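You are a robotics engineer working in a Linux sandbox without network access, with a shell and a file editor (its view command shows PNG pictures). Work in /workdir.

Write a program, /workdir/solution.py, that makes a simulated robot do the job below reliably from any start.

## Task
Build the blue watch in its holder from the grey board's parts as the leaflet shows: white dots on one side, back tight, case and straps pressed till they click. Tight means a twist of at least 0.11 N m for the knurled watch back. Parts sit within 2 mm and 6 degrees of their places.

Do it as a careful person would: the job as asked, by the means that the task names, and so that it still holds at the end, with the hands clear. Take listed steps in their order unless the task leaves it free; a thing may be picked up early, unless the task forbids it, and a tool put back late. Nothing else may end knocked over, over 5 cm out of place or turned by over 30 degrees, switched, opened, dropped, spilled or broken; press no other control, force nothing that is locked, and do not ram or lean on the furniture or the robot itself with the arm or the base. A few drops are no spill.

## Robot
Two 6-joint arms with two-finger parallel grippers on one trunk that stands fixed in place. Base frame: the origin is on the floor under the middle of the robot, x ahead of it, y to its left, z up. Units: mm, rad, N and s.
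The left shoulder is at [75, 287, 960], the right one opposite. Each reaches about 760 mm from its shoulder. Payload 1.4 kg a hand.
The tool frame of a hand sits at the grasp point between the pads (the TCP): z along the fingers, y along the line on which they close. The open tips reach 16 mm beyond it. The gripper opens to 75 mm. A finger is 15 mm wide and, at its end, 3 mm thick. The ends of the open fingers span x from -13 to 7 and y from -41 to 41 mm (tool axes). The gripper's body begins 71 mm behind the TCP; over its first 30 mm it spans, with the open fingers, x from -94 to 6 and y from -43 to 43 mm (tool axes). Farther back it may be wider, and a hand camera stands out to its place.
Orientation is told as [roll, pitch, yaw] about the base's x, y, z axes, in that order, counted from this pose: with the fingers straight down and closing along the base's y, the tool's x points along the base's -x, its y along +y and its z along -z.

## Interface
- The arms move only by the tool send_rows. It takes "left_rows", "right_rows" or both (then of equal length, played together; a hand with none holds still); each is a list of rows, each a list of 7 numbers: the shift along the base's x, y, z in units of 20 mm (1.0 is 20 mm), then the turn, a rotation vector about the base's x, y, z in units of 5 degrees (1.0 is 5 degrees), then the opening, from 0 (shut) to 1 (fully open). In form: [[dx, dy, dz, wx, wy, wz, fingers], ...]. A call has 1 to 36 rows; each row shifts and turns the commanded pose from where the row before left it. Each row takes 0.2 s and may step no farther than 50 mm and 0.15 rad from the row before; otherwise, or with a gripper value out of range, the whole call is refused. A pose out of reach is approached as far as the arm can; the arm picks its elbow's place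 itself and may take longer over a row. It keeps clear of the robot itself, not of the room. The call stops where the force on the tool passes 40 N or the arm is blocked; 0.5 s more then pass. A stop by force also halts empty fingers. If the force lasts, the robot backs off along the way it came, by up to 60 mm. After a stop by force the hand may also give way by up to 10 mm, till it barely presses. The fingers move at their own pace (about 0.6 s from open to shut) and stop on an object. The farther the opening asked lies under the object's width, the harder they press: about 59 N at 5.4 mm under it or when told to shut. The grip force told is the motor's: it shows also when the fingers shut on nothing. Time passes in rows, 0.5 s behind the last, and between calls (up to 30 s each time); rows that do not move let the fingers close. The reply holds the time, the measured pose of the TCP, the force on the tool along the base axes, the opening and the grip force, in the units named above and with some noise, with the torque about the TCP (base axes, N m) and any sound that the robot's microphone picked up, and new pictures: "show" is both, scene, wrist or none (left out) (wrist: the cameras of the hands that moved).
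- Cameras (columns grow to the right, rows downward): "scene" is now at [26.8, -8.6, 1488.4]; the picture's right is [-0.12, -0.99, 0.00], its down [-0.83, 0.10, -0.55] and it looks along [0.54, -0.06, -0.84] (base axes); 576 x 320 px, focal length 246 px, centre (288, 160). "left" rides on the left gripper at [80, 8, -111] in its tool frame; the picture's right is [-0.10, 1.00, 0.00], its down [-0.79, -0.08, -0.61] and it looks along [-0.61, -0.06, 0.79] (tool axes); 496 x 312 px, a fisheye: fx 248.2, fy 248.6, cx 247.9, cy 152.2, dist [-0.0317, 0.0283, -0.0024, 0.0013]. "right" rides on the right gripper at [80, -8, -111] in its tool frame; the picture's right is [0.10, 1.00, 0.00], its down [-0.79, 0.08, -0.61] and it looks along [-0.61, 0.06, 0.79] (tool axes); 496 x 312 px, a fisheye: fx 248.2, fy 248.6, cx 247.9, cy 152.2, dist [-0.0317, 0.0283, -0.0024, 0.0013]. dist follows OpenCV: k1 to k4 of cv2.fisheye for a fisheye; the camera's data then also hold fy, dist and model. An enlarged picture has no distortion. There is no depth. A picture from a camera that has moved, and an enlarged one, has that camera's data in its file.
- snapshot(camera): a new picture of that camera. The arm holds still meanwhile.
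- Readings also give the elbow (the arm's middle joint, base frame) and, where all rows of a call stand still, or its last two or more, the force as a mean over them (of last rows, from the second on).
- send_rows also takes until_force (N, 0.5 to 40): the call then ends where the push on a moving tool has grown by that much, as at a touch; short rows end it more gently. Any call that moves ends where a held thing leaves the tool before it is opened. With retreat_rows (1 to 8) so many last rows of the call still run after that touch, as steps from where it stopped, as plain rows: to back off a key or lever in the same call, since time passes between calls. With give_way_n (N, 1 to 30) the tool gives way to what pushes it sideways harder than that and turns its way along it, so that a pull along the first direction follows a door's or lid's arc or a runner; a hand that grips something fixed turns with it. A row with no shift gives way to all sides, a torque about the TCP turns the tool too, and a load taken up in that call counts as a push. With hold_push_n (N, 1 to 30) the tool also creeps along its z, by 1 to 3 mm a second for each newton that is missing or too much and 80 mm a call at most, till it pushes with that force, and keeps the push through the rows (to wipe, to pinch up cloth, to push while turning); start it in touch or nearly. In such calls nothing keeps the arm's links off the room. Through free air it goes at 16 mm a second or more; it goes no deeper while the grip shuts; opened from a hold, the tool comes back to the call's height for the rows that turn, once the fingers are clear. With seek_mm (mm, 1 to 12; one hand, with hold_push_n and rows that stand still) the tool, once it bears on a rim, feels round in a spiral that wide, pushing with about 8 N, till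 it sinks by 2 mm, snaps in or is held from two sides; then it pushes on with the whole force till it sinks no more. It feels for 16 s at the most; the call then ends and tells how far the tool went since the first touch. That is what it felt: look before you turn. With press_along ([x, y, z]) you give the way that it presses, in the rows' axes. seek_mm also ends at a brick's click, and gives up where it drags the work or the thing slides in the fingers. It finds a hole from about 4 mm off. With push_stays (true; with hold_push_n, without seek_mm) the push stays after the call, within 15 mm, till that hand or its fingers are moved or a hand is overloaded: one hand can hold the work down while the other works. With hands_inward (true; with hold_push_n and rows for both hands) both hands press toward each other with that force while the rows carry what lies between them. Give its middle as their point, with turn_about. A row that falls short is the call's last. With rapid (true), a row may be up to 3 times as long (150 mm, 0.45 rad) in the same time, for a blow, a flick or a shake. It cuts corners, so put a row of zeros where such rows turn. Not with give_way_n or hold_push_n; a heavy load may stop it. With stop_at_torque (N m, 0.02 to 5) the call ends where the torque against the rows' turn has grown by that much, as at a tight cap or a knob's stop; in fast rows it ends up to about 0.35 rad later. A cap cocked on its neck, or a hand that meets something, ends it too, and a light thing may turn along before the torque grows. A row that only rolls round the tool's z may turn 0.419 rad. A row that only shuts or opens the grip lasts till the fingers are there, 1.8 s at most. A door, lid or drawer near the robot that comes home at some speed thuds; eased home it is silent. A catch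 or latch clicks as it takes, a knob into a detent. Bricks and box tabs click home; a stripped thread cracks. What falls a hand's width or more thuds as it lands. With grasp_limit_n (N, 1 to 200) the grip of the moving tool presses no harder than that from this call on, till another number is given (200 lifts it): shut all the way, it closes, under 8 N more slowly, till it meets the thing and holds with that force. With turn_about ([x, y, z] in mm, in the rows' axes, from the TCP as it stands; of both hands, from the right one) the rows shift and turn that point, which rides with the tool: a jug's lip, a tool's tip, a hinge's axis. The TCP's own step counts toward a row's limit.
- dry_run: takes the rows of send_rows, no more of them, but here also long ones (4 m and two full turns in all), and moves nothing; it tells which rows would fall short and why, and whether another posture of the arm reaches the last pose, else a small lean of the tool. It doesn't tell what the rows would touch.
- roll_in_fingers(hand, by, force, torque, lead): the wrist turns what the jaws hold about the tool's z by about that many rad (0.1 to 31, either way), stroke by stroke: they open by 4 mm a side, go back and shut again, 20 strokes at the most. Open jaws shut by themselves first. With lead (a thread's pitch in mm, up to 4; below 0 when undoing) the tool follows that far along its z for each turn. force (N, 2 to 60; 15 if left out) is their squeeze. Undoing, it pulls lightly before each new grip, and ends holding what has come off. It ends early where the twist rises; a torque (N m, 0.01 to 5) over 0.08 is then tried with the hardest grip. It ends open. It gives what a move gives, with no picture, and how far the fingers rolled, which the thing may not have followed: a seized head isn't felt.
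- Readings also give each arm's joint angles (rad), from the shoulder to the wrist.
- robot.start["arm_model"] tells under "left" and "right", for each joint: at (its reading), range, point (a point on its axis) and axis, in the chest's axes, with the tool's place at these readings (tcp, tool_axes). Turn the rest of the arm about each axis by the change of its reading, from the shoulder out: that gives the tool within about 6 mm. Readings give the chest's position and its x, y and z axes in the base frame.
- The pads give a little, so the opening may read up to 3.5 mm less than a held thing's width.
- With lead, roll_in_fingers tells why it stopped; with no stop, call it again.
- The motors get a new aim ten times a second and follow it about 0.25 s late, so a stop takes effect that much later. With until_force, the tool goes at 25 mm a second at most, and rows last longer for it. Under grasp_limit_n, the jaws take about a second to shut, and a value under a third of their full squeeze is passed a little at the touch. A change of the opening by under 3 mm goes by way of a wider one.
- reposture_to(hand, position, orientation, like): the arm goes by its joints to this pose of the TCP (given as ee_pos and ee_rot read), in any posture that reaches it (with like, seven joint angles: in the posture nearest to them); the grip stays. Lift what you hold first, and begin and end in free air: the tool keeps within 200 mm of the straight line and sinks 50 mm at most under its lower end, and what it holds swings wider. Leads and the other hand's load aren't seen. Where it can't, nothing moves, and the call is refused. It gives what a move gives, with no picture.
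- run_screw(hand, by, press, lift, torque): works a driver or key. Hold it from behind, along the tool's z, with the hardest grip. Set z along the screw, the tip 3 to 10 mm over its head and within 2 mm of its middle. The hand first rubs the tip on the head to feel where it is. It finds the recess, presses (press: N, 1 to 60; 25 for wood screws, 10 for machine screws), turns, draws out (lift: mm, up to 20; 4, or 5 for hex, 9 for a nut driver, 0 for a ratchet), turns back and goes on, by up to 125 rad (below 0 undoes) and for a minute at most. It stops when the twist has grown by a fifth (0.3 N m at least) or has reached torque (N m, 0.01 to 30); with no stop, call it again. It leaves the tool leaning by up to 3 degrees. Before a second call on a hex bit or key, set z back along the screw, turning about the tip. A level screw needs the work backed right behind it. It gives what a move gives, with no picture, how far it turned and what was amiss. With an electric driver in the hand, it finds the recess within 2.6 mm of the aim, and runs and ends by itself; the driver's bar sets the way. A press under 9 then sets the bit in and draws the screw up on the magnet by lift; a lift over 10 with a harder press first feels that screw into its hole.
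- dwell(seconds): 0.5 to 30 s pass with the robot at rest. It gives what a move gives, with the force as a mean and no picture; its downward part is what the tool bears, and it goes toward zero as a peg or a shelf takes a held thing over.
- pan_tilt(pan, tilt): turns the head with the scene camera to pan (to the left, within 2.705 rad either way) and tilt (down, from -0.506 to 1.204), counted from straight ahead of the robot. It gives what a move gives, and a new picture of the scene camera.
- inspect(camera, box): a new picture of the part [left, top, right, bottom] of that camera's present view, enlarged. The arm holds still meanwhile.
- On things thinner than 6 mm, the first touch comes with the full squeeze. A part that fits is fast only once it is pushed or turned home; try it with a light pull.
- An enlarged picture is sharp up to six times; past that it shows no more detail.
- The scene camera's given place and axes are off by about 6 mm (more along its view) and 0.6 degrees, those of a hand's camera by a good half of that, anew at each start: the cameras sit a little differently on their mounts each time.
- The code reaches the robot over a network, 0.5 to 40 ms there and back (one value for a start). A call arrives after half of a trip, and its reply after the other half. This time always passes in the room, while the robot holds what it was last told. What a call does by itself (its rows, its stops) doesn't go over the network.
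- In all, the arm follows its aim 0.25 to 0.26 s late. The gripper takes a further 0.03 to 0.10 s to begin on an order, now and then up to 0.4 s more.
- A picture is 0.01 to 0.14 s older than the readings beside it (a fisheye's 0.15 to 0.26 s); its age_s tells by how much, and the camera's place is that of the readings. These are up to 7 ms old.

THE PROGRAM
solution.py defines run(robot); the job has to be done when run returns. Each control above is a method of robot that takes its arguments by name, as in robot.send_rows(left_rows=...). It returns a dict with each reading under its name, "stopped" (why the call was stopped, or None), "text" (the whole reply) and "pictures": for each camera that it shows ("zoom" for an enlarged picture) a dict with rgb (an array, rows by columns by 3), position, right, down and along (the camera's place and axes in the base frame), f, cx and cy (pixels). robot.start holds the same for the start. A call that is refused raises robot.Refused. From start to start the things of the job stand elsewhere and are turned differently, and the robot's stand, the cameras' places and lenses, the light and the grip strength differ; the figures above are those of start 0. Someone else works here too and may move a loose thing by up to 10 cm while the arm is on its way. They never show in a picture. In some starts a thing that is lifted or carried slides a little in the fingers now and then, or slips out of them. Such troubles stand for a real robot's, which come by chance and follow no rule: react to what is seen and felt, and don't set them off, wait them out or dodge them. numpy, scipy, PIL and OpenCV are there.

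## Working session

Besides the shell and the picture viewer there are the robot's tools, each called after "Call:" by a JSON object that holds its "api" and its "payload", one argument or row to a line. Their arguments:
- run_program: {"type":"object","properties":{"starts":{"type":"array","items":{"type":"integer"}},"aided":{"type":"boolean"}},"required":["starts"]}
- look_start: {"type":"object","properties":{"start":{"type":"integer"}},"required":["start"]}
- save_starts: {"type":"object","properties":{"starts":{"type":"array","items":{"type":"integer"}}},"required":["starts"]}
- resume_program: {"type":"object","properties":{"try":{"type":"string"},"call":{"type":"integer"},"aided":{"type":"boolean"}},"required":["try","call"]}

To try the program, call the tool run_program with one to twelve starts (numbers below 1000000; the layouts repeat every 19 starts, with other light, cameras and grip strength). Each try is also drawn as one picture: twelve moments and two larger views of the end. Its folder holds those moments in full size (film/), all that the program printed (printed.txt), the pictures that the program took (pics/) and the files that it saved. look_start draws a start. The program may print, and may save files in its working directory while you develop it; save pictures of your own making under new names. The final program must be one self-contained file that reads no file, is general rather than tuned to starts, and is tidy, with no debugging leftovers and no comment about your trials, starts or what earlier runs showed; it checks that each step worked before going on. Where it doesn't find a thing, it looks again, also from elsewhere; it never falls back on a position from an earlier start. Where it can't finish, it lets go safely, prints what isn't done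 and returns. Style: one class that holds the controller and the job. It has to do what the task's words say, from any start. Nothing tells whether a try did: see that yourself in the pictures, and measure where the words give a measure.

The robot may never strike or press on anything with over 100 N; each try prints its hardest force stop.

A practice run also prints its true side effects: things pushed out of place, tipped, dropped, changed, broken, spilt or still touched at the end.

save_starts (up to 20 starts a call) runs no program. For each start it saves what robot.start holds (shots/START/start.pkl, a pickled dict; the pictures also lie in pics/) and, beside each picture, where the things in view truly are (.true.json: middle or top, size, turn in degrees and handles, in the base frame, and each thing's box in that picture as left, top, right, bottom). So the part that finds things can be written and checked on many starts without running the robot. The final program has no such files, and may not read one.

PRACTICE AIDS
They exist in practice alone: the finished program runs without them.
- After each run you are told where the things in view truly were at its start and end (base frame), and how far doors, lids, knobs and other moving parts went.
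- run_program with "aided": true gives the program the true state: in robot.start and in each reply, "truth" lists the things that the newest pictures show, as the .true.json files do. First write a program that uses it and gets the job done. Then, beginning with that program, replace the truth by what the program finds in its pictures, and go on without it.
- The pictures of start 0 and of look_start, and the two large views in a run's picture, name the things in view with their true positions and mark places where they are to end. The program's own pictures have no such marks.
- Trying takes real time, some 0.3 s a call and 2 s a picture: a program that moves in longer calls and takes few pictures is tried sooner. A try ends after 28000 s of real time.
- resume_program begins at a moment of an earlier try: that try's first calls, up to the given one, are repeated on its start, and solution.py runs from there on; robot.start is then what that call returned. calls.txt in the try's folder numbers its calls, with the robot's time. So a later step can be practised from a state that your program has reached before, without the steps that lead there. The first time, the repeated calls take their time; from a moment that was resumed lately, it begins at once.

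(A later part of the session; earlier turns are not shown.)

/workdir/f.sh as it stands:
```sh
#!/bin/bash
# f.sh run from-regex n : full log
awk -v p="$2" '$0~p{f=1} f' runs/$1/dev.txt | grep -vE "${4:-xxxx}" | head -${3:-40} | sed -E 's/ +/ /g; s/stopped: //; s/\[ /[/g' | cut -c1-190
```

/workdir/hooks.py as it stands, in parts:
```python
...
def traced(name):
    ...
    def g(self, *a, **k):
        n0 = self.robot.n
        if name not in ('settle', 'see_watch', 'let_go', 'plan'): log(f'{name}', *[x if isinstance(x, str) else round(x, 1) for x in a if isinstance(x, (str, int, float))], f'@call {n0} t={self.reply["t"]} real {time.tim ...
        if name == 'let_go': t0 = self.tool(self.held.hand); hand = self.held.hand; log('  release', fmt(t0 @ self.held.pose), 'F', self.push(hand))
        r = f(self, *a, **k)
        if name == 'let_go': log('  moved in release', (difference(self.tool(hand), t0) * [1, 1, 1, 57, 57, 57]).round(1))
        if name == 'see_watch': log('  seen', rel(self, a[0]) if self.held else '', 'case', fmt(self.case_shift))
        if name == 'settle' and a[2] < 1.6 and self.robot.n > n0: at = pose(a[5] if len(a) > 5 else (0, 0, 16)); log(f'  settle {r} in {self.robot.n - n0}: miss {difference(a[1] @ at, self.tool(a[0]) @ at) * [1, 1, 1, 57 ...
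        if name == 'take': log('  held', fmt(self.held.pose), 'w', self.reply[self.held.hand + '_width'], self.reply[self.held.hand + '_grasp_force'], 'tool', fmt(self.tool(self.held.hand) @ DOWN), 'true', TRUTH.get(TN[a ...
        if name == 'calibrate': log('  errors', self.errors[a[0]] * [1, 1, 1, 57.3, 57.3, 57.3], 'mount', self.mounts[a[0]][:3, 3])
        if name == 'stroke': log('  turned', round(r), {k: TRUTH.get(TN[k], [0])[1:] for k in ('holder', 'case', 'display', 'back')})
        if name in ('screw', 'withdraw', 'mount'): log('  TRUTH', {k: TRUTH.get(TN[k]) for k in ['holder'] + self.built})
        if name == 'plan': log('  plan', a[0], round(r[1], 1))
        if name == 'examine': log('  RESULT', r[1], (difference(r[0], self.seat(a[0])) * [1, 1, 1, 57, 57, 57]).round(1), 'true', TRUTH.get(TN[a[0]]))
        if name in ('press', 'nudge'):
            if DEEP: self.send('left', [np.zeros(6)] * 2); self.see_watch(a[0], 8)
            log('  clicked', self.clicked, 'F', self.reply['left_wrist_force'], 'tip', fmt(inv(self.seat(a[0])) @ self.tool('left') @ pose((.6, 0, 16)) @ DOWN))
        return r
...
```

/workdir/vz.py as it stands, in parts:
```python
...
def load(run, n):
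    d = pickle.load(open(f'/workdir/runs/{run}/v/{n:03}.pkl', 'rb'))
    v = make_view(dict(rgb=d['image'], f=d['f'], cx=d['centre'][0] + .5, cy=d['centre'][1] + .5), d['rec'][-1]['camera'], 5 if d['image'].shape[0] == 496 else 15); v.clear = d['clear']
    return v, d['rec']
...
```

```bash
cd /workdir && for r in runs/0{26,28,29,30,31,32,33,34,35,37,38}_start*; do [ -f $r/dev.txt ] && { echo -n "$(basename $r): "; awk '/drop_in display/{f=1} f&&/moved in release/&&!m{m=$0} f&&/release \[/&&!/moved/&&!l{l=prev} /  seen/{prev=$0} f&&/RESULT/{print l, m, $0; exit}' $r/dev.txt | sed -E 's/ +/ /g; s/case \[[^]]*\] rpy\[[^]]*\]//; s/moved in release/mv/; s/true \([0-9]+, \[[^]]*\],/true/' ; echo; }; done | grep -v '^$' | cut -c1-200; ./f.sh 038_start3 'examine display' 16 'settle|  seen' | cut -c1-150
```

```text
026_start2: 
028_start2: 
029_start2:  seen [-0.43 0.05 12.33 0.13 -0.04 0.21]  mv [ 0.7 -0.5 0.8 0. -0.2 0. ] RESULT False seat [410.03 158.81 797.47] rpy[ 0.1 0. -0.3] true -89.0, 6)
030_start2:  seen [ 0.06 -0.12 12.28 -0.65 0.39 -0.81]  mv [ 2.7 -5. -0.8 -1.3 -0.4 0.1] RESULT True [ 0.2 0.3 0.5 0.3 -0.6 -4.1] true -94.0, 0)
031_start1: 
032_start1: 
033_start1: 
035_start1:  seen [ 0.04 0.17 13.31 -0.04 -0.54 1.44]  mv [0. 0.5 0.1 0. 0.1 0.1] RESULT False [-0.5 -0.1 0.4 0.5 -0. 5.8] true -83.0, 0)
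037_start0:  seen [ 0.07 0.36 12.75 -0.59 0.51 -0.22]  mv [ 3.2 -1.2 0.3 -0.2 -0.7 -0.3] RESULT True [-0. -0.1 0.4 0.3 -0.6 -1. ] true -91.0, 0)
037_start12:  seen [-0.31 0.27 12.05 -0.47 -0.16 -0.39]  mv [-0.9 0.7 0.1 0.5 0. -0.1] RESULT True [-0.6 -0.1 0.5 0. -0.1 -1.3] true -91.0, 0)
037_start16:  seen [-0.25 0.15 12. -0.86 0.5 -0.07]  mv [ 0.5 -0.2 -0.6 -0.2 -0.3 -0. ] RESULT True [-0.4 0. 0.4 0.3 -0.1 1.6] true -88.0, 0)
037_start4:  seen [-0.22 0.29 12.57 0.1 0.04 -0.34]  mv [ 2. -0.4 0.2 -0.1 -0.5 -0.2] RESULT False [-1. 1.8 1.6 -1.5 -0.6 -1.9] true -91.0, 0)
038_start0:  seen [-0.4 0.08 14.27 -0.16 -0.32 0.24]  mv [ 0.2 0.3 -0.4 -0. -0.1 0.1] RESULT False [ 0.1 0.1 0.2 0.2 -0.4 2.3] true -87.0, 0)
038_start12: 
038_start14:  seen [-0.34 0.1 13.5 0.46 0.08 -0.15]  mv [-0.1 -0.1 -0.2 -0.1 0.2 0.1] RESULT False [0.4 0.3 0.3 0.2 0.1 4.7] true -85.0, 0)
038_start3:  seen [ 0.02 0.12 12.57 -0.34 -0.81 -0.2 ]  mv [ 0.5 -0.4 0.1 -0. -0.1 -0.1] RESULT False [ 0.1 -0.4 1.5 6.3 -1.6 -3.6] true -103.0, 5)
038_start4:  seen [-0.15 0.18 12.96 0.25 -0.58 0.03]  mv [-1.9 0.8 -1.2 0.1 0.4 -0.2] RESULT False [-0.3 -0.1 1.4 4.4 -2.8 2. ] true -87.0, 5)
038_start5:  seen [ 0.09 -0.35 12.48 -0.49 -0.67 0.44]  mv [ 0.1 -0.3 -0.6 -0.1 -0.2 0.1] RESULT False [-0.1 0.4 1.6 -3.4 2.9 -1.8] true -91.0, 5)
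038_start6: 
038_start8:  seen [ 0.39 -0.46 13.64 -0.26 -1.1 0.01]  mv [-0.1 -0.1 0.2 -0. -0.1 0. ] RESULT True [-0.4 -0.2 0.2 0.1 -0.2 0.1] true -89.0, 0)
examine display 2.2 @call 279 t=443.3 real 443
 [38] search holder n=3 r=12 score 1.93 [454.12 161.88 780.25] rpy[0.9 1.2 1. ] moved [-1.4 1.52 -2.03] 0.9s
 [38] search case n=1 r=2 score 1.92 [455.79 161.11 797.35] rpy[-0. -0.1 0.3] moved [0.27 0.75 -0.07] 0.2s
 [39] search holder n=3 r=12 score 2.21 [456.31 157.48 783.25] rpy[-0.7 -0.8 -0.3] moved [0.8 -2.88 0.98] 0.8s
 [39] search case n=1 r=2 score 1.77 [455.75 161.12 797.36] rpy[0. 0. 0.5] moved [0.23 0.75 -0.06] 0.1s
 [38, 39] search display n=2 r=1.5 score 1.47 [457.58 160.66 798.16] rpy[-0. 0.2 0.4] moved [1.84 -0.45 -0.22] 0.2s
 [38, 39] search display n=27 r=8 score 1.54 [455.82 160.75 799.86] rpy[6.3 -1.5 -3.2] moved [0.08 -0.37 -3.51] 3.1s
 RESULT False [0.1 -0.4 1.5 6.3 -1.6 -3.6] true (293, [460.0, 160.0, 803.0], -103.0, 5)
nudge display @call 293 t=461.9 real 460
press display 2.6 6.0 @call 293 t=461.9 real 460
 [40] search holder n=1 r=8 score 2.14 [455.24 161.82 779.63] rpy[0.9 0.7 1. ] moved [-0.28 1.46 -2.64] 1.3s
 [40] search case n=1 r=2 score 1.92 [455.68 161.21 797.51] rpy[-0. -0.1 0.5] moved [0.17 0.85 0.09] 0.4s
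 [41] search holder n=1 r=8 score 2.12 [455.75 160.76 783.22] rpy[0. -0. 0.5] moved [0.23 0.4 0.94] 1.6s
 [41] search case n=1 r=2 score 1.91 [455.82 161.03 797.53] rpy[-0. -0.1 0.5] moved [0.3 0.67 0.11] 0.2s
 clicked False F [-0.7, -0.7, 7.2] tip [-1.29 -0.29 7.62] rpy[-0.4 1.1 -9.3]
 clicked False F [-0.8, 1.4, 5.9] tip [-1.46 -2.62 7.5 ] rpy[0.1 1.1 -6.4]
```

```bash
cd /workdir && grep -E "PROBE|shot" runs/036_start2/dev.txt | cut -c1-200; python3 - <<'E'
import pickle, numpy as np, cv2,re
ns=[int(m) for m in re.findall(r'\[(\d+)\] shot',open('runs/036_start2/dev.txt').read())]
ims=[]
for n in ns:
    d=pickle.load(open(f'runs/036_start2/v/{n:03}.pkl','rb')); im=d['image']
    im=np.clip(255*(im/255.)**.6,0,255).astype('u1'); cv2.putText(im,str(n),(5,20),0,.7,(255,0,0),2); ims.append(im)
while len(ims)%3: ims.append(ims[0]*0)
m=np.vstack([np.hstack(ims[i:i+3]) for i in range(0,len(ims),3)]); cv2.imwrite('/tmp/m.png',m[:,:,::-1])
E
```

```text
   [8] shot grip
PROBE -90 0 5.3 width 22.3 [0.16 0.09 4.84] rpy[  0.5  -1.1 -89.9] (27, [513.0, -210.0, 798.0], -89.0, 0)
   [11] shot grip
PROBE -90 9 5.3 width 13.8 [-0.54  8.79  5.16] rpy[  0.4  -0.2 -90.2] (67, [512.0, -213.0, 798.0], -89.0, 1)
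   [14] shot grip
PROBE 90 -10 5.3 width 13.7 [  0.34 -10.42   5.4 ] rpy[ 0.3  1.2 90. ] (91, [512.0, -209.0, 799.0], -90.0, 1)
```

View /tmp/m.png

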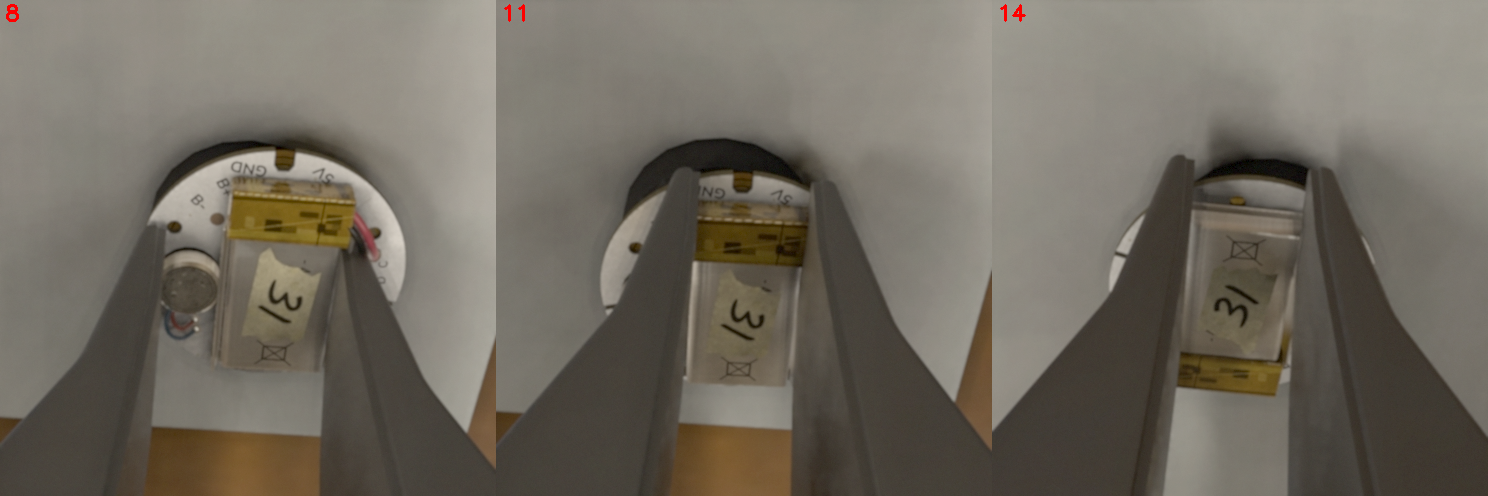

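```bash
cd /workdir && ./f.sh 038_start12 'mount display' 75 '  fingers|search (holder|board|leaflet)|errors|calibrate|plan' | cut -c1-175
```

```text
mount display @call 285 t=438.1 real 436
take right display @call 287 t=449.3 real 444
 [32] search display n=49 r=25 score 2.12 [558.76 -354.37 790.41] rpy[-0.2 -0.1 1.8] moved [0.36 -7.34 -3.03] 2.3s
 [33] search display n=9 r=8 score 2.05 [559.62 -355.24 793.01] rpy[0.2 -0.1 2.1] moved [0.85 -0.88 -0.44] 0.7s
 settle True in 5: miss [0.64 -0.2 0.68 0.13 -0.22 -0.15] F 0.0
 settle True in 3: miss [-0.31 -0.04 -0.11 0.23 0.39 0.06] F 0.1
 held [7.55 0. 19. ] rpy[171.8 -29.2 -162.9] w 33.0 60.1 tool [555.75 -356.76 858.54] rpy[0.1 -29.9 16.9] true (306, [564.0, -352.0, 842.0], -88.0, 1)
put_down @call 306 t=481.7 real 470
 [34] search display n=1 r=2.5 score 1.86 [411.78 179.56 809.28] rpy[1.1 0.5 44.7] moved [-0.66 -0.15 0.24] 0.2s
 release [415.68 185.67 785.3 ] rpy[0.7 -1.5 44.6] F 2.8
 moved in release [1.2 -0.9 -0.3 -0.2 -0.5 -0.2]
take left display @call 324 t=523.2 real 507
 [35] search display n=49 r=25 score 1.98 [432.29 161.25 778.13] rpy[0.6 -0.1 43.8] moved [16.6 -24.43 -1.87] 3.8s
 [36] search display n=9 r=8 score 1.97 [432.22 160.97 780.87] rpy[0.5 -0.1 43.7] moved [-0.07 -0.28 0.87] 1.3s
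 settle False in 5: miss [0.25 0.46 -4.31 -0.26 -0.04 0.23] F 3.6
 settle False in 2: miss [0.17 0.38 -8.34 -0.11 0.25 -0.05] F 5.0
PRINT Looking again, since the left hand missed the display.
survey @call 343 t=550.7 real 531
 [42] search display n=1 r=8 score 0.94 [571.31 -354.01 793.43] rpy[-0. -0. 5.3] moved [11.64 -4.99 0. ] 0.3s
 [42] search ring n=1 r=8 score 1.44 [489.04 -181.85 793.42] rpy[0. 0. 2.] moved [2.41 -0.32 -0.01] 0.2s
 [42] search back n=1 r=8 score 1.74 [488.13 -254.8 793.4 ] rpy[0. 0. 2.] moved [-1.18 1.67 -0.03] 0.3s
 [42] search buckle strap n=1 r=8 score 1.73 [490.57 -305.1 793.43] rpy[0. 0. 1.4] moved [-0.02 1.36 -0.01] 0.2s
 [42] search holed strap n=1 r=8 score 2.10 [439.26 -247.14 793.38] rpy[0.1 0. 1.7] moved [0.78 1.15 -0.06] 0.3s
spot display @call 363 t=605.4 real 598
 [43] search display n=36 r=(155, 290) score 1.42 [495.79 -264.17 782.43] rpy[-0. -0. -176.2] moved [4.63 1.89 -0. ] 6.0s
mount display @call 364 t=605.4 real 605
take right display @call 364 t=605.4 real 608
 [44] search display n=49 r=25 score 1.33 [499.86 -257.32 773.48] rpy[0.1 -5.2 -177.2] moved [6.47 5.5 -12.52] 2.7s
 [44] search display n=189 r=25 score 1.31 [499.41 -259.11 780.58] rpy[27.7 2.3 -177.5] moved [6.03 3.71 -5.42] 5.1s
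 [45] search display n=9 r=8 score 1.30 [491.55 -265.15 770.39] rpy[0.6 -4.8 174.8] moved [-8.31 -7.83 -3.09] 0.4s
 [45] search display n=81 r=8 score 1.53 [495.67 -263.03 767.33] rpy[-10.6 -13. 177.9] moved [-4.18 -5.71 -6.15] 2.2s
 settle False in 4: miss [-4.22 -2.63 -9.81 0.13 1.16 -0.24] F 8.3
 settle False in 1: miss [-3.74 -2.43 -15.01 0.13 1.21 -0.24] F 6.2
PRINT Looking again, since the right hand missed the display.
survey @call 382 t=651.2 real 651
 call 384 send_rows t=654.6 None {'right hand out of reach, approached as f': 'row 2 (row 2: joint 4 at its end (1 is at the shoulder); short by 12.0 mm and 0.052 rad)'} [1.1,
 call 385 send_rows t=655.4 None {'right hand out of reach, approached as f': 'row 1 (row 1: joint 4 at its end (1 is at the shoulder); short by 8.0 mm and 0.017 rad)'} [0.2, 
 call 386 send_rows t=656.1 None {'right hand out of reach, approached as f': 'row 1 (row 1: joint 4 at its end (1 is at the shoulder); short by 7.0 mm and 0.017 rad)'} [0.2, 
 [51] search display n=1 r=8 score 0.78 [547.78 -348.16 793.41] rpy[-0. 0. -7.6] moved [-9.1 1.88 -0.01] 0.1s
 [51] search ring n=1 r=8 score 1.53 [483.97 -182.4 793.39] rpy[-0. 0. 2.7] moved [1.97 0.96 -0.02] 0.1s
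 [51] search back n=1 r=8 score 0.84 [480.31 -262.31 793.41] rpy[0. 0. 2.7] moved [-5.19 -4.02 -0. ] 0.1s
 [51] search buckle strap n=1 r=8 score 1.73 [487.68 -306.96 793.42] rpy[-0. 0. 2.] moved [0.34 1.3 0.01] 0.1s
 [51] search holed strap n=1 r=8 score 1.56 [432.09 -248.24 793.4 ] rpy[0. 0. 4.9] moved [-2.51 2.42 -0.02] 0.1s
spot display @call 408 t=709.0 real 716
 [52] search display n=36 r=(155, 290) score 1.42 [584.16 -368.42 782.41] rpy[0. 0. -87.2] moved [96.71 -100.68 -0. ] 6.1s
spot back @call 409 t=709.0 real 723
 [53] search back n=1 r=(155, 290) score 1.80 [448.87 -261.91 782.4 ] rpy[0. 0. 0.] moved [-38.59 5.83 -0.02] 1.0s
mount display @call 410 t=709.0 real 727
take right display @call 410 t=709.0 real 730
 [54] search display n=49 r=25 score 1.46 [581.17 -358.3 801.5 ] rpy[5.3 12.9 -80.5] moved [-0.13 8.23 15.5 ] 2.4s
 [54] search display n=189 r=25 score 1.46 [581.03 -358.03 801.77] rpy[5.5 13.1 -80.2] moved [-0.27 8.51 15.77] 7.6s
 [55] search display n=9 r=8 score 1.41 [583.98 -361.99 802.72] rpy[4.5 14.7 -81.9] moved [2.81 -3.68 1.22] 0.7s
 [55] search display n=81 r=8 score 1.40 [583.4 -360.52 804.16] rpy[4.7 15.7 -81.6] moved [2.23 -2.22 2.66] 4.6s
 settle True in 2: miss [0.65 -0.44 -0.84 0.06 0.01 -0.25] F 0.9
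 settle True in 8: miss [-0.56 -0.15 -0.54 0.03 0.16 0.19] F -0.1
PRINT Looking again, since the right hand missed the display.
ABORT
```

```bash
cd /workdir && ls && wc -l src/* && cat src/d_job.py
```

```text
__pycache__
bun.py
cal_fing.py
cal_fing2.py
cal_h2.py
cal_h3.py
cal_holder.py
cal_p2.py
cal_p3.py
cal_parts.py
d.sh
dev.py
devv.py
e1.py
e10.py
e11.py
e12.py
e13.py
e2.py
e3.py
e4.py
e5.py
e6.py
e7.py
e8.py
e9.py
ed.py
eng.py
explib.py
f.sh
hooks.py
j.sh
kin.py
mk.sh
models.py
mont.py
pics
runs
s.sh
shots
solution.py
src
start0
t1.py
t13.py
t14.py
t15.py
t16.py
t2.py
t3.py
t4.py
t5.py
t6.py
t7.py
t8.py
t9.py
t_col.py
t_col2.py
t_scene.py
tmp
v.py
vz.py
x0.py
x1.py
x2.py
x3.py
x4.py
x5.py
x6.py
x7.py
x8.py
xl.py
ylib.py
  124 src/a_geometry.py
  165 src/b_shapes.py
  217 src/c_vision.py
  746 src/d_job.py
 1252 total

# ----------------------------------------------------------------------------------- the job

def part(kind, width, tips, home, seat, entry, play, proud=0.0, press=None, grip=0.0, middle=0.0, turns=range(0, 360, 15)):
    """How a part is handled.

    kind: whether it 'lies' in the open, is 'sunk' in the case, 'clicks' or 'screws' home.
    width: between the fingers. tips: height of the fingertips over its underside. home: its rest
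    on the board. seat: its pose in the holder. entry: the height over the seat at which it, or
    the fingers, meet the watch. play: how far off it may be let go. proud: how high it stands
    till it is pressed or screwed home. press: the height, the opening and the angles at which the
    fingertips press it. grip, middle: where along its y the left and the right hand take it. turns: the
    angles from which it can be taken.
    """
    return SimpleNamespace(kind=kind, width=width, tips=tips, home=home and pose((*home, 14)), seat=seat, entry=entry,
                           play=play, proud=proud, press=press, grip=grip, middle=middle, turns=turns)


STRAP = dict(entry=4.7, play=0.35, proud=1.4, press=(4.4, 13.0, [-90]), grip=-2.5, turns=(90, 270))
PARTS = {
    'bezel': part('lies', 42, 1.0, (55.5, 85), pose((0, 0, 13.44)), entry=3.5, play=0.8),
    'case': part('clicks', 40.3, 6.5, None, pose((0, 0, 15.15)), entry=3.8, play=0.5, proud=1.7, press=(11.9, 35.0, [-90]),
                 turns=[a + b for a in (90, 270) for b in range(-40, 41, 10)]),
    'display': part('sunk', 35, 1.5, (55.5, -85), pose((0, 0, 16.1)), entry=10.6, play=0.45, press=(8.2, 17.0, [-10, -30])),
    'ring': part('sunk', 35, 2.0, (-11.5, 85), pose((0, 0, 20.25)), entry=6.3, play=0.6, press=(4.2, 28.5, [-90])),
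    'back': part('screws', 41.8, 2.8, (-11.5, 10), pose((0, 0, 24.71)), entry=3.6, play=0.45, proud=1.1,
                 press=(7.0, 24.0, [-90])),
    'buckle strap': part('clicks', 20, 0.8, (-12, -40), pose((0, -32.07, 21.15)), middle=-34, **STRAP),
    'holed strap': part('clicks', 20, 0.8, (-62, 20), pose((0, 32.07, 21.15), 180), middle=-45, **STRAP),
}
TWIST = 0.18                        # N m asked for the back
STROKE, STROKE_LEAN = 190, -15      # of the hand on the back; this lean puts the wrist right over it
HANDS = {'left': 'holder', 'right': 'board'}                            # what each arm takes its bearings from
PARKED = {'left': pose((260, 500, 980), 0, -10) @ DOWN, 'right': pose((220, -530, 980), -40, -10) @ DOWN}
TABLE = 780.0
FEET = {'holder': 1.7, 'board': 0.0}                                    # heights of their frames over the table
TABLE_IN_FRONT = 90.0               # from the holder's middle to the table's edge
CARRY_HEIGHT = TABLE + 80           # of the TCP: clear of all that lies about, yet so low that a slip does no harm
RESERVE = 8.0                       # an arm that is nearer to its full stretch follows badly
FULL_OPENING, SPARE = 75.0, 11.0    # the widest opening, and how much wider than a part the fingers go
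TOUCH, HARDEST_PRESS = 7.0, 28.0    # N; the first is more than the joints' friction shows
DIRECT = 6.0                        # the cost of a grasp under which the left hand takes a part itself
SWING = np.array([0.05, 0.06, 0.1, 0.1, 0.1, 0.12])                     # how far each joint turns in one row
STICTION = np.array([0.004, 0.009, 0.006, 0.006, 0.006, 0.005])         # how far each joint may trail its command
JOINT_SCATTER = np.array([0.004, 0.002, 0.002, 0.0015, 0.0015, 0.002])  # the first joint also has play
LYING_FLAT = (10, 10, 0.3, 0.2, 0.2, 10)
HAND_BODY = np.vstack([lattice([-94, -44, 6], [-43, 0, 43], [-71, -101]), lattice([60, 105], [-25, 25], [-90, -130])])


def hand_points(width):
    """Points on the fingers, the gripper's body and its camera."""
    tips = np.vstack([FINGER_SECTIONS[0] + share * (FINGER_SECTIONS[1] - FINGER_SECTIONS[0]) for share in (0, 0.25, 0.5, 1)])
    return np.vstack([*on_fingers(np.vstack([tips, (tips[:2] + tips[2:4]) / 2]), width), HAND_BODY])


def grasp(name, along, turn, lean):
    """The tool's pose on a part. It leans about the line on which the fingers close, one corner lowest."""
    contact = np.clip(0.6 - lean / 4, -3.5, 4.8)
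    low_corner = max((6 - contact) * -np.sin(np.radians(lean)), (contact + 4.8) * np.sin(np.radians(lean)))
    return pose((0, along, PARTS[name].tips + low_corner), turn, lean) @ DOWN @ pose((-contact, 0, -16))


def best_change(miss, slopes):
    """The joint change that takes a miss under 1 most surely, given that a joint which moves at all jumps."""
    best = np.inf, None
    for used in lattice(*[(0, 1)] * 6)[1:]:
        change = np.linalg.lstsq(slopes * used, miss, rcond=None)[0] * used
        scatter = used * (JOINT_SCATTER ** 2 + np.maximum(0.004 - np.abs(change), 0) ** 2)
        left = norm(miss - slopes @ change)
        best = min(best, (left ** 2 + scatter @ (slopes ** 2).sum(0) + 1000 * (left > 0.9), change), key=lambda found: found[0])
    return best[1]


class WatchBuilder:
    """The controller of both arms and the job that they do."""

    def __init__(self, robot):
        self.robot, self.reply = robot, robot.start
        self.errors = {hand: NO_ERROR for hand in HANDS}            # how each tool stands off its readings
        self.mounts = {hand: inv(self.reading(hand)) @ camera_pose(robot.start['pictures'][hand]) for hand in HANDS}
        self.leads = {hand: np.zeros(6) for hand in HANDS}          # commanded joint angles minus read ones
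        self.openings = {hand: FULL_OPENING for hand in HANDS}
        self.scene_picture = robot.start['pictures']['scene']
        self.edge = None                                            # x of the table's front edge
        self.places = {}                                            # poses of the things that lie about
        self.built = []                                             # the parts put into the holder
        self.case_shift = np.eye(4)                                 # how the case lies off its seat
        self.held = None                                            # the hand, its part and that part's pose in it
        self.clicked = False                                        # whether the newest part was heard to click

    # ---- moving

    def call(self, control, **arguments):
        reply = getattr(self.robot, control)(**arguments)
        self.clicked |= any(word in str(reply.get('heard')) for word in ('snap', 'click'))
        if control != 'inspect':
            self.reply = reply
        return reply

    def reading(self, hand):
        """The tool's pose as read. The joint angles tell its turn more finely than its own reading does."""
        side, angles = 1 if hand == 'right' else -1, np.delete(self.reply[hand + '_joint angles'], 2)
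        tool = forward(hand, (angles - (0, 0, 0, 0, np.pi / 2, 0)) * (side, 1, 1, 1, -side, -side))
        tool[:3, 3] = self.reply[hand + '_ee_pos']
        return tool

    def joints(self, hand):
        return inverse(hand, self.reading(hand))[0]

    def joints_for(self, hand, tool):
        return inverse(hand, tool, self.errors[hand], RESERVE)[0]

    def tool(self, hand, q=None):
        """The tool's true pose as reckoned, now or at other joint angles."""
        return forward(hand, self.joints(hand) if q is None else q, self.errors[hand])

    def push(self, hand):
        """The force with which the tool bears down."""
        return self.reply[hand + '_wrist_force'][2]

    def correct(self, hand, change):
        """Takes up that the tool truly stands off its reckoned pose by a change."""
        q, true = self.joints(hand), change @ self.tool(hand)
        self.errors[hand] = least_squares(lambda error: difference(true, forward(hand, q, error)), self.errors[hand], method='lm').x

    def send(self, hand, steps, **feeling):
        """Sends steps (shifts and rotation vectors) as rows, and raises if they fail or the held part is lost."""
        rows = [[*(step[:3] / 20), *(np.degrees(step[3:]) / 5), self.openings[hand] / FULL_OPENING] for step in steps]
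        for first in range(0, len(rows), 36):
            self.call('send_rows', show='none', **{hand + '_rows': np.array(rows[first:first + 36]).tolist()}, **feeling)
            if self.held and self.held.hand == hand and self.reply[hand + '_width'] < PARTS[self.held.name].width - 8:
                name, self.held = self.held.name, None
                raise RuntimeError(f'the {name} slipped out of the {hand} hand')
            if self.reply['stopped'] and not feeling:
                raise RuntimeError(f'the {hand} arm was {self.reply["stopped"]}')

    def follow(self, hand, path, pace=25.0, still=2, **feeling):
        """Moves through joint angles. The command keeps the lead over the arm that it has now."""
        steps, last = [], forward(hand, self.joints(hand))
        for q in path:
            goal = forward(hand, q)
            step = difference(goal, last)
            count = int(max(norm(step[:3]) / pace, norm(step[3:]) / 0.13)) + 1
            steps, last = steps + [step / count] * count, goal
        self.send(hand, steps + [np.zeros(6)] * still, **feeling)
        self.leads[hand] = np.clip(self.leads[hand] + path[-1] - self.joints(hand), -STICTION, STICTION)

    def move(self, hand, goal, pace=25.0, still=2):
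        self.follow(hand, [self.joints_for(hand, goal)], pace, still)

    def rise(self, hand, height):
        """Goes straight up till the TCP is at least at a height."""
        start = self.tool(hand)
        for _ in range(4):
            if self.tool(hand)[2, 3] > height - 4:
                return
            self.move(hand, raised(start, height - start[2, 3]), pace=12, still=1)

    def travel(self, hand, goal):
        """Rises clear of the things, swings over by the joints and sinks to the goal."""
        self.rise(hand, CARRY_HEIGHT)
        q0, q1 = self.joints(hand), self.joints_for(hand, raised(goal, max(CARRY_HEIGHT - goal[2, 3], 0)))
        start, above = self.tool(hand), self.tool(hand, q1)
        path = []
        for share in np.linspace(0, 1, int((np.abs(q1 - q0) / SWING).max()) + 2)[1:]:
            between = self.tool(hand, q0 + share * (q1 - q0))
            lowest = start[2, 3] + share * (above[2, 3] - start[2, 3])
            path.append(self.joints_for(hand, self.clear_of_leaflet(raised(between, max(lowest - between[2, 3], 0)))))
        self.follow(hand, path + [q1])
        self.settle(hand, above, 3, 4)
        if above[2, 3] > goal[2, 3] + 1:
            self.settle(hand, goal, 2.5, 2.5)

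    def clear_of_leaflet(self, tool):
        """A pose drawn back toward the robot as far as keeps the hand well away from the standing leaflet."""
        if 'leaflet' not in self.places:
            return tool
        points = apply(inv(self.places['leaflet']) @ tool, hand_points(FULL_OPENING))
        beside = np.maximum(np.abs(points[:, 1]) - SHAPES['leaflet'].high[1] - 35, 0)
        return pose((-1.2 * max((65 - points[:, 2] - 2.5 * beside).max(), 0), 0, 0)) @ tool

    def settle(self, hand, goal, sideways, upright, degrees=1.5, point=(0, 0, 16), above=0.0, floor=0.0, tries=25):
        """Corrects the command until a point of the tool rests within the tolerances of its goal.

        The joints stick and then jump, so each step moves only those that promise a gain. With a
        height above, the point stops that much short, on the arc by which the shoulder alone
        would bring it down to the goal. Where the point dips under a floor, it is left there.
        """
        at = pose(point)
        scale = 1 / np.r_[sideways, sideways, upright, np.radians(degrees) * np.ones(3)]
        for count in range(tries + 1):
            q = self.joints(hand)
            now = self.tool(hand) @ at
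            slopes = np.array([difference(self.tool(hand, q + step) @ at, now) * 1000 for step in np.eye(6) / 1000]).T
            miss = difference(goal @ at, now)
            if above:
                arc = slopes[:, 1] / slopes[2, 1] - np.eye(6)[2]
                miss, slopes = miss - arc * miss[2] + np.eye(6)[2] * above, slopes - np.outer(arc, slopes[2])
            miss, slopes = miss * scale, slopes * scale[:, None]
            there = max(norm(miss[:2]), abs(miss[2]), norm(miss[3:])) < 1
            if there or count == tries or count and now[2, 3] < floor:
                return there
            if self.push(hand) > TOUCH:
                self.move(hand, raised(self.tool(hand), self.push(hand)), still=1)
                return False
            change = best_change(miss, slopes)
            if np.abs(change).max() > 0.06:
                change = self.joints_for(hand, raised(goal, above)) - q
            way, lead = np.sign(change), self.leads[hand]
            slack = np.maximum(0.6 * STICTION - way * lead, 0)
            self.follow(hand, [q + way * (slack + np.maximum(np.abs(change) - 0.003, 0.0015))], pace=8, still=1)

    def turn_shoulder(self, angle):
        """Lowers the left hand by its shoulder alone, which leaves the other joints stuck where they are."""
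        self.follow('left', [self.joints('left') + np.eye(6)[1] * angle], still=1)

    def ease_off(self):
        """Takes a press back by the shoulder alone, till the left hand has come clear."""
        height = self.tool('left')[2, 3]
        for _ in range(12):
            if self.tool('left')[2, 3] > height + 3:
                break
            self.turn_shoulder(-0.025)

    def set_fingers(self, hand, opening):
        self.openings[hand] = opening
        self.send(hand, [np.zeros(6)] * 3)

    def park(self, hand):
        if norm(self.tool(hand)[:3, 3] - PARKED[hand][:3, 3]) > 30:
            self.rise(hand, CARRY_HEIGHT + 40)
            self.travel(hand, PARKED[hand])

    # ---- looking

    def scene_view(self, centre, width):
        """The scene camera's enlarged picture, so many of its pixels wide, around a point."""
        whole = self.scene_picture
        size = np.array(whole['rgb'].shape[1::-1])
        x, y, z = apply(inv(camera_pose(whole)), np.array([centre], float))[0]
        extent = size * width / size[0]
        corner = np.clip(np.array([whole['cx'], whole['cy']]) + whole['f'] * np.array([x, y]) / z - extent / 2, 0, size - extent)
        picture = self.call('inspect', camera='scene', box=np.r_[corner, corner + extent].tolist())['pictures']['zoom']
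< truncated lines 324-534 >
...ngs."""
        least = np.full(points.shape[:-2], np.inf)
        for thing, where in self.things(without):
            local = apply(inv(where), points)
            near = (np.maximum(thing.low - local, local - thing.high).max(-1) < 30).any(-1)
            least[near] = np.minimum(least[near], distance(thing.solids, local[near]).min(-1))
        return least

    def crowding(self, name, tools):
        """A cost for how near the open hand comes to other things on its way down to each pose."""
        points = apply(tools, hand_points(PARTS[name].width + SPARE)) + (0, 0, 3)
        return (30 * ramp(self.clearance(points, (name,)), 2, -3) + 2 * ramp(self.clearance(points + (0, 0, 8), (name,)), 9, 2)
                + 10 * ramp(self.clearance(points[:, -len(HAND_BODY):], ()), 25, 0))

    def at_seat(self, name, turns):
        """Poses of the left tool on a seated part, turned against the holder by some angles, and their costs."""
        ways = lattice(np.array(turns) - yaw_of(PARTS[name].seat), range(0, -26, -5))
        tools = np.array([grasp(name, PARTS[name].grip, *way) for way in ways])
        return tools, (ways[:, 1] / 20) ** 2 + self.strain('left', self.seat(name) @ tools)

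    def grasps(self, hand, name):
        """The ways in which a hand can hold a part, as poses of the tool on it, and their costs."""
        spec = PARTS[name]
        if hand == 'right':
            ways = lattice(spec.turns, range(-35, 26, 5))
            return np.array([grasp(name, spec.middle, *way) for way in ways]), (ways[:, 1] / 20) ** 2
        tools, cost = self.at_seat(name, [-90])
        turns = [0] if SHAPES[name].turns else spec.turns
        return np.vstack([pose(yaw=turn) @ tools for turn in turns]), np.tile(cost, len(turns))

    def relays(self, name):
        """Free poses for a part on the table, and what it costs to get it from each into the left hand."""
        rows = lattice(self.edge + np.array([22, 30, 45, 65, 90]), [self.places['board'][1, 3] - 210, *spread(180, 20)],
                       range(0, 360, 15))
        spots = np.array([pose((x, y, TABLE), yaw) for x, y, yaw in rows]) @ pose((0, -PARTS[name].middle, 0))
        outline = apply(spots, thinned(SHAPES[name].edges[:, :3], 80))
        room, brink = self.clearance(outline, (name,)), outline[..., 0].min(-1) - self.edge
        free = (room > 11) & (brink > 0)
        spots, cost = spots[free], (4 * ramp(room, 30, 11) ** 2 + 4 * ramp(brink, 20, 0) ** 2)[free]
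        tools, grasp_cost = self.grasps('left', name)
        direct = cost + (grasp_cost + self.strain('left', spots[:, None] @ tools)).min(1)
        tools, grasp_cost = self.grasps('right', name)
        strain = self.strain('right', spots[:, None] @ tools)
        regrasped = cost + 8 + (grasp_cost + strain + (strain + direct[:, None]).min(0)).min(1)
        return spots, np.minimum(np.minimum(direct, regrasped), cost + 60)

    def plan(self, hand, name):
        """The best grasp on a part where it lies, and its cost."""
        tools, cost = self.grasps(hand, name)
        cost = cost + self.strain(hand, self.places[name] @ tools) + self.crowding(name, self.places[name] @ tools)
        if hand == 'right' and cost.min() < np.inf:
            tools, cost = tools[cost < np.inf], cost[cost < np.inf]
            spots, onward = self.relays(name)
            cost += (onward[:, None] + self.strain(hand, spots[:, None] @ tools)).min(0)
        return tools[cost.argmin()], cost.min()

    # ---- handling

    def take(self, hand, name):
        """Grips a lying part and lifts it."""
        self.openings[hand] = PARTS[name].width + SPARE
        for height, reach in ((45, 25), (14, 8)):
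            tool, cost = self.plan(hand, name)
            if cost == np.inf:
                raise RuntimeError(f'the {hand} hand cannot get at the {name}')
            self.travel(hand, raised(self.places[name] @ tool, height))
            self.see(hand, name, reach)
        goal = self.places[name] @ tool
        self.settle(hand, raised(goal, 4), 1.2, 2)
        self.settle(hand, goal, 1.0, 0.8)
        self.set_fingers(hand, 0.0)
        if abs(self.reply[hand + '_width'] - PARTS[name].width + 1.5) > 3:
            self.set_fingers(hand, PARTS[name].width + SPARE)
            raise RuntimeError(f'the {hand} hand missed the {name}')
        where = inv(self.tool(hand)) @ self.places.pop(name)
        centred = pose((0, -where[1, 3], 0)) @ where
        if not SHAPES[name].turns:
            centred = centred @ pose(yaw=yaw_of(inv(centred) @ DOWN) + 90)
        self.held = SimpleNamespace(hand=hand, name=name, pose=centred)
        self.rise(hand, CARRY_HEIGHT)

    def let_go(self):
        hand, name, where = self.held.hand, self.held.name, self.tool(self.held.hand) @ self.held.pose
        self.held = None
        self.set_fingers(hand, PARTS[name].width + SPARE - 2)
        return where

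    def put_down(self):
        """Sets the held part on the table, feeling for it, and takes the hand out of the way."""
        hand, name = self.held.hand, self.held.name
        spots, cost = self.relays(name)
        tools = spots @ inv(self.held.pose)
        spot = spots[(cost + self.strain(hand, tools) + self.crowding(name, tools)).argmin()]
        self.travel(hand, raised(spot, 30) @ inv(self.held.pose))
        self.see_held(self.hand_view(hand, (self.tool(hand) @ self.held.pose)[:3, 3], SHAPES[name].size))
        self.settle(hand, raised(spot, 12) @ inv(self.held.pose), 2, 3)
        for _ in range(8):
            before = self.tool(hand)
            self.move(hand, raised(before, -5), pace=3, still=1)
            if before[2, 3] - self.tool(hand)[2, 3] < 2 and self.push(hand) > TOUCH / 2:
                break
        self.move(hand, raised(self.tool(hand), max(self.push(hand), 0)), still=1)
        where = self.let_go()
        self.places[name] = pose((*where[:2, 3], TABLE), yaw_of(where))
        self.park(hand)

    def fetch(self, name):
        """Gets a part into the left hand, by way of the right one where that is needed."""
        if name not in self.places:
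            raise RuntimeError(f'the {name} is not to be seen')
        for _ in range(3):
            cost = self.plan('left', name)[1]
            if cost < DIRECT or cost < self.plan('right', name)[1] + 8:
                break
            self.park('left')
            self.take('right', name)
            self.put_down()
        self.take('left', name)

    # ---- building

    def drop_in(self, name):
        """Brings the held part to rest just over what guides it into its seat, and lets it go."""
        spec = PARTS[name]
        degrees = np.array([2.3, 2.3, 1.8 if SHAPES[name].turns else 10])
        self.travel('left', raised(self.seat(name), spec.entry + 14) @ inv(self.held.pose))
        self.see_watch(name, 15)
        height = spec.entry + 2.3
        catching = self.seat(name)[2, 3] + spec.entry if spec.kind == 'screws' else 0.0    # a thread takes hold down there
        for count in range(16):
            play = spec.play + 0.04 * count
            limits = (0.8 * play, 1.3, degrees) if count else (1.2, 1.5, 0.8)
            goal = raised(self.seat(name), height if count else height + 1) @ inv(self.held.pose)
            if not self.settle('left', goal, *limits, self.held.pose[:3, 3], floor=catching, tries=12):
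                height = min(height + 0.4, spec.entry + 3.5)
            self.see_watch(name, 5)
            where = self.tool('left') @ self.held.pose
            miss = difference(where, self.seat(name))
            aimed = norm(miss[:2]) < play and miss[2] < height + 2.2 and norm(np.degrees(miss[3:]) / degrees) < 1.1
            if aimed or where[2, 3] < catching and norm(miss[:2]) < 1.2:
                self.let_go()
                self.built.append(name)
                self.clicked = False
                return
        raise RuntimeError(f'the {name} does not come to rest over its seat')

    def examine(self, name, degrees):
        """Looks from two sides at a part that was put in, and tells its pose and whether that is its seat."""
        thing, proud, views = SHAPES[name], PARTS[name].proud, []
        self.rise('left', CARRY_HEIGHT)
        self.openings['left'] = 65.0
        for yaw, back in ((-20, 35), (-90, 0)):
            over = self.places['holder'] @ pose(PARTS[name].seat[:3, 3] * (1, 0.5, 0) + (0, 0, 62), yaw)
            self.travel('left', over @ pose((-back, 0, 0), pitch=-5) @ DOWN)
            views.append(self.see_watch(name, 12))
        seat = self.seat(name)
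        others = self.hiding(seat, name)
        seated, score = search(views, thing, [seat, raised(seat, proud)], 1.5, (1, 1, 1, 1, 1, 2), others, 1)
        guesses = [seat @ pose((0, 0, z), 0, pitch, roll) for z in (2, 5, 8) for pitch in spread(8, 8) for roll in spread(8, 8)]
        where, score = better((seated, score + 0.03), search(views, thing, guesses, 8, (2, 2, 2, 4, 4, 4), others))
        if score < 1.15:
            self.built.remove(name)
            raise RuntimeError(f'the {name} is not to be seen in the holder')
        miss = difference(where, seat)
        right = norm(miss[:2]) < 1.9 and miss[2] < proud + 1.2 and norm(miss[3:5]) < 0.06 and abs(miss[5]) < np.radians(degrees)
        if right and name == 'case':
            self.note_case(where)
        return where, right

    def press(self, name, height, force):
        """Presses with the fingertips on a part that stands so high over its seat, up to a force or a click."""
        spec = PARTS[name]
        top, self.openings['left'], turns = spec.press
        tools, cost = self.at_seat(name, turns)
        tool = raised(tools[cost.argmin()], top + height - spec.tips)
        self.travel('left', raised(self.seat(name) @ tool, 9))
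        for _ in range(2):
            self.see_watch(name, 8)
            self.settle('left', self.seat(name) @ tool, 0.6, 2, above=4)
        for _ in range(28):
            if self.clicked or self.push('left') > force:
                break
            self.turn_shoulder(0.008)

    def nudge(self, name, where):
        """Presses lightly on a part that lies askew in the case, turns it true and rubs it toward its low side."""
        miss, downhill = difference(where, self.seat(name)), where[:2, 2]
        self.press(name, miss[2] + 10 * norm(downhill), TOUCH - 1)
        centre = pose(where[:3, 3])
        change = pose((*np.clip(60 * downhill - miss[:2], -7, 7), 0), -np.degrees(miss[5]))
        self.move('left', centre @ change @ inv(centre) @ self.tool('left'), pace=1)

    def stroke(self):
        """Grips the back and turns it, bearing down on it, till the twist rises; tells the angle turned."""
        bearing = np.degrees(np.arctan2(*(self.seat('back')[:3, 3] - ARM_BASE['left'])[1::-1]))
        tool = pose((0, 0, 3.6), bearing + STROKE / 2 - yaw_of(self.seat('back')), STROKE_LEAN) @ DOWN @ pose((-1.5, 0, -16))
        self.openings['left'] = PARTS['back'].width + SPARE
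        self.travel('left', raised(self.seat('back') @ tool, 14))
        self.see_watch('back', 12)
        self.settle('left', raised(self.seat('back') @ tool, 3), 1, 1.5)
        self.see_watch('back', 5)
        self.settle('left', self.seat('back') @ tool, 0.7, 0.8, 1.0)
        self.set_fingers('left', 0.0)
        start, centre = self.tool('left'), pose(self.seat('back')[:3, 3])
        gripped = abs(self.reply['left_width'] - PARTS['back'].width + 1.5) < 3
        if gripped:
            path = [self.joints_for('left', centre @ pose(yaw=-turn) @ inv(centre) @ start) for turn in np.linspace(0, STROKE, 34)]
            self.follow('left', path, still=1, hold_push_n=3, press_along=[0, 0, -1], stop_at_torque=TWIST)
        turned, stop = (yaw_of(start @ inv(self.tool('left'))) + 60) % 360 - 60, str(self.reply['stopped'])
        self.openings['left'] = PARTS['back'].width + SPARE
        self.move('left', raised(self.tool('left'), 20), pace=5)
        if not gripped:
            raise RuntimeError('the left hand missed the back')
        return turned if 'torque' in stop else STROKE

    def screw(self):
        """Turns the back till one stroke has ended by the twist and the next hardly turns it any more."""
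        last = STROKE
        for _ in range(8):
            turned = self.stroke()
            if turned < 30 and last < STROKE:
                return
            last = turned
        raise RuntimeError('the back does not get tight')

    def mount(self, name):
        """Does one step of the leaflet, going on from where an earlier attempt at it ended."""
        kind, tight = PARTS[name].kind, False
        for count in range(7):
            if name not in self.built:
                self.fetch(name)
                self.drop_in(name)
            if kind == 'clicks' and self.clicked:
                return
            where, right = self.examine(name, 2.2 + 0.7 * count if kind == 'sunk' else 5)
            miss = difference(where, self.seat(name))
            if right and kind == 'clicks':
                self.press(name, PARTS[name].proud, HARDEST_PRESS)
                self.ease_off()
            elif right and kind == 'screws' and not (tight and miss[2] < 0.7):
                self.screw()
                tight = True
            elif right:
                return
            elif kind in ('sunk', 'screws') and norm(miss[:2]) < 6:
                self.nudge(name, where)
                self.ease_off()
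            else:
                self.built.remove(name)
                self.places[name] = where
        raise RuntimeError(f'the {name} does not go home')

    def take_stock(self):
        """Frees the hands, and finds the things and the arms' true poses anew."""
        self.survey()
        if self.held:
            self.put_down()
        for hand in HANDS:
            self.calibrate(hand)
        self.spot_on_rests()
        for name in PARTS:
            if name not in self.built and name not in self.places:
                self.spot(name)

    def withdraw(self):
        """Puts down what is still held and takes both hands away."""
        for _ in range(3):
            try:
                if self.held:
                    self.put_down()
                for hand in HANDS:
                    self.park(hand)
                return
            except (RuntimeError, self.robot.Refused) as mishap:
                print(f'While withdrawing, {mishap}.')

    def build(self):
        todo = list(PARTS)
        for _ in range(10):
            try:
                self.take_stock()
                while todo:
                    self.mount(todo[0])
                    todo.pop(0)
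                break
            except (RuntimeError, self.robot.Refused) as mishap:
                print(f'Looking again, since {mishap}.')
        self.withdraw()
        print(f'Not done: {", ".join(todo)}.' if todo else 'The watch is built.')


def run(robot):
    WatchBuilder(robot).build()
```

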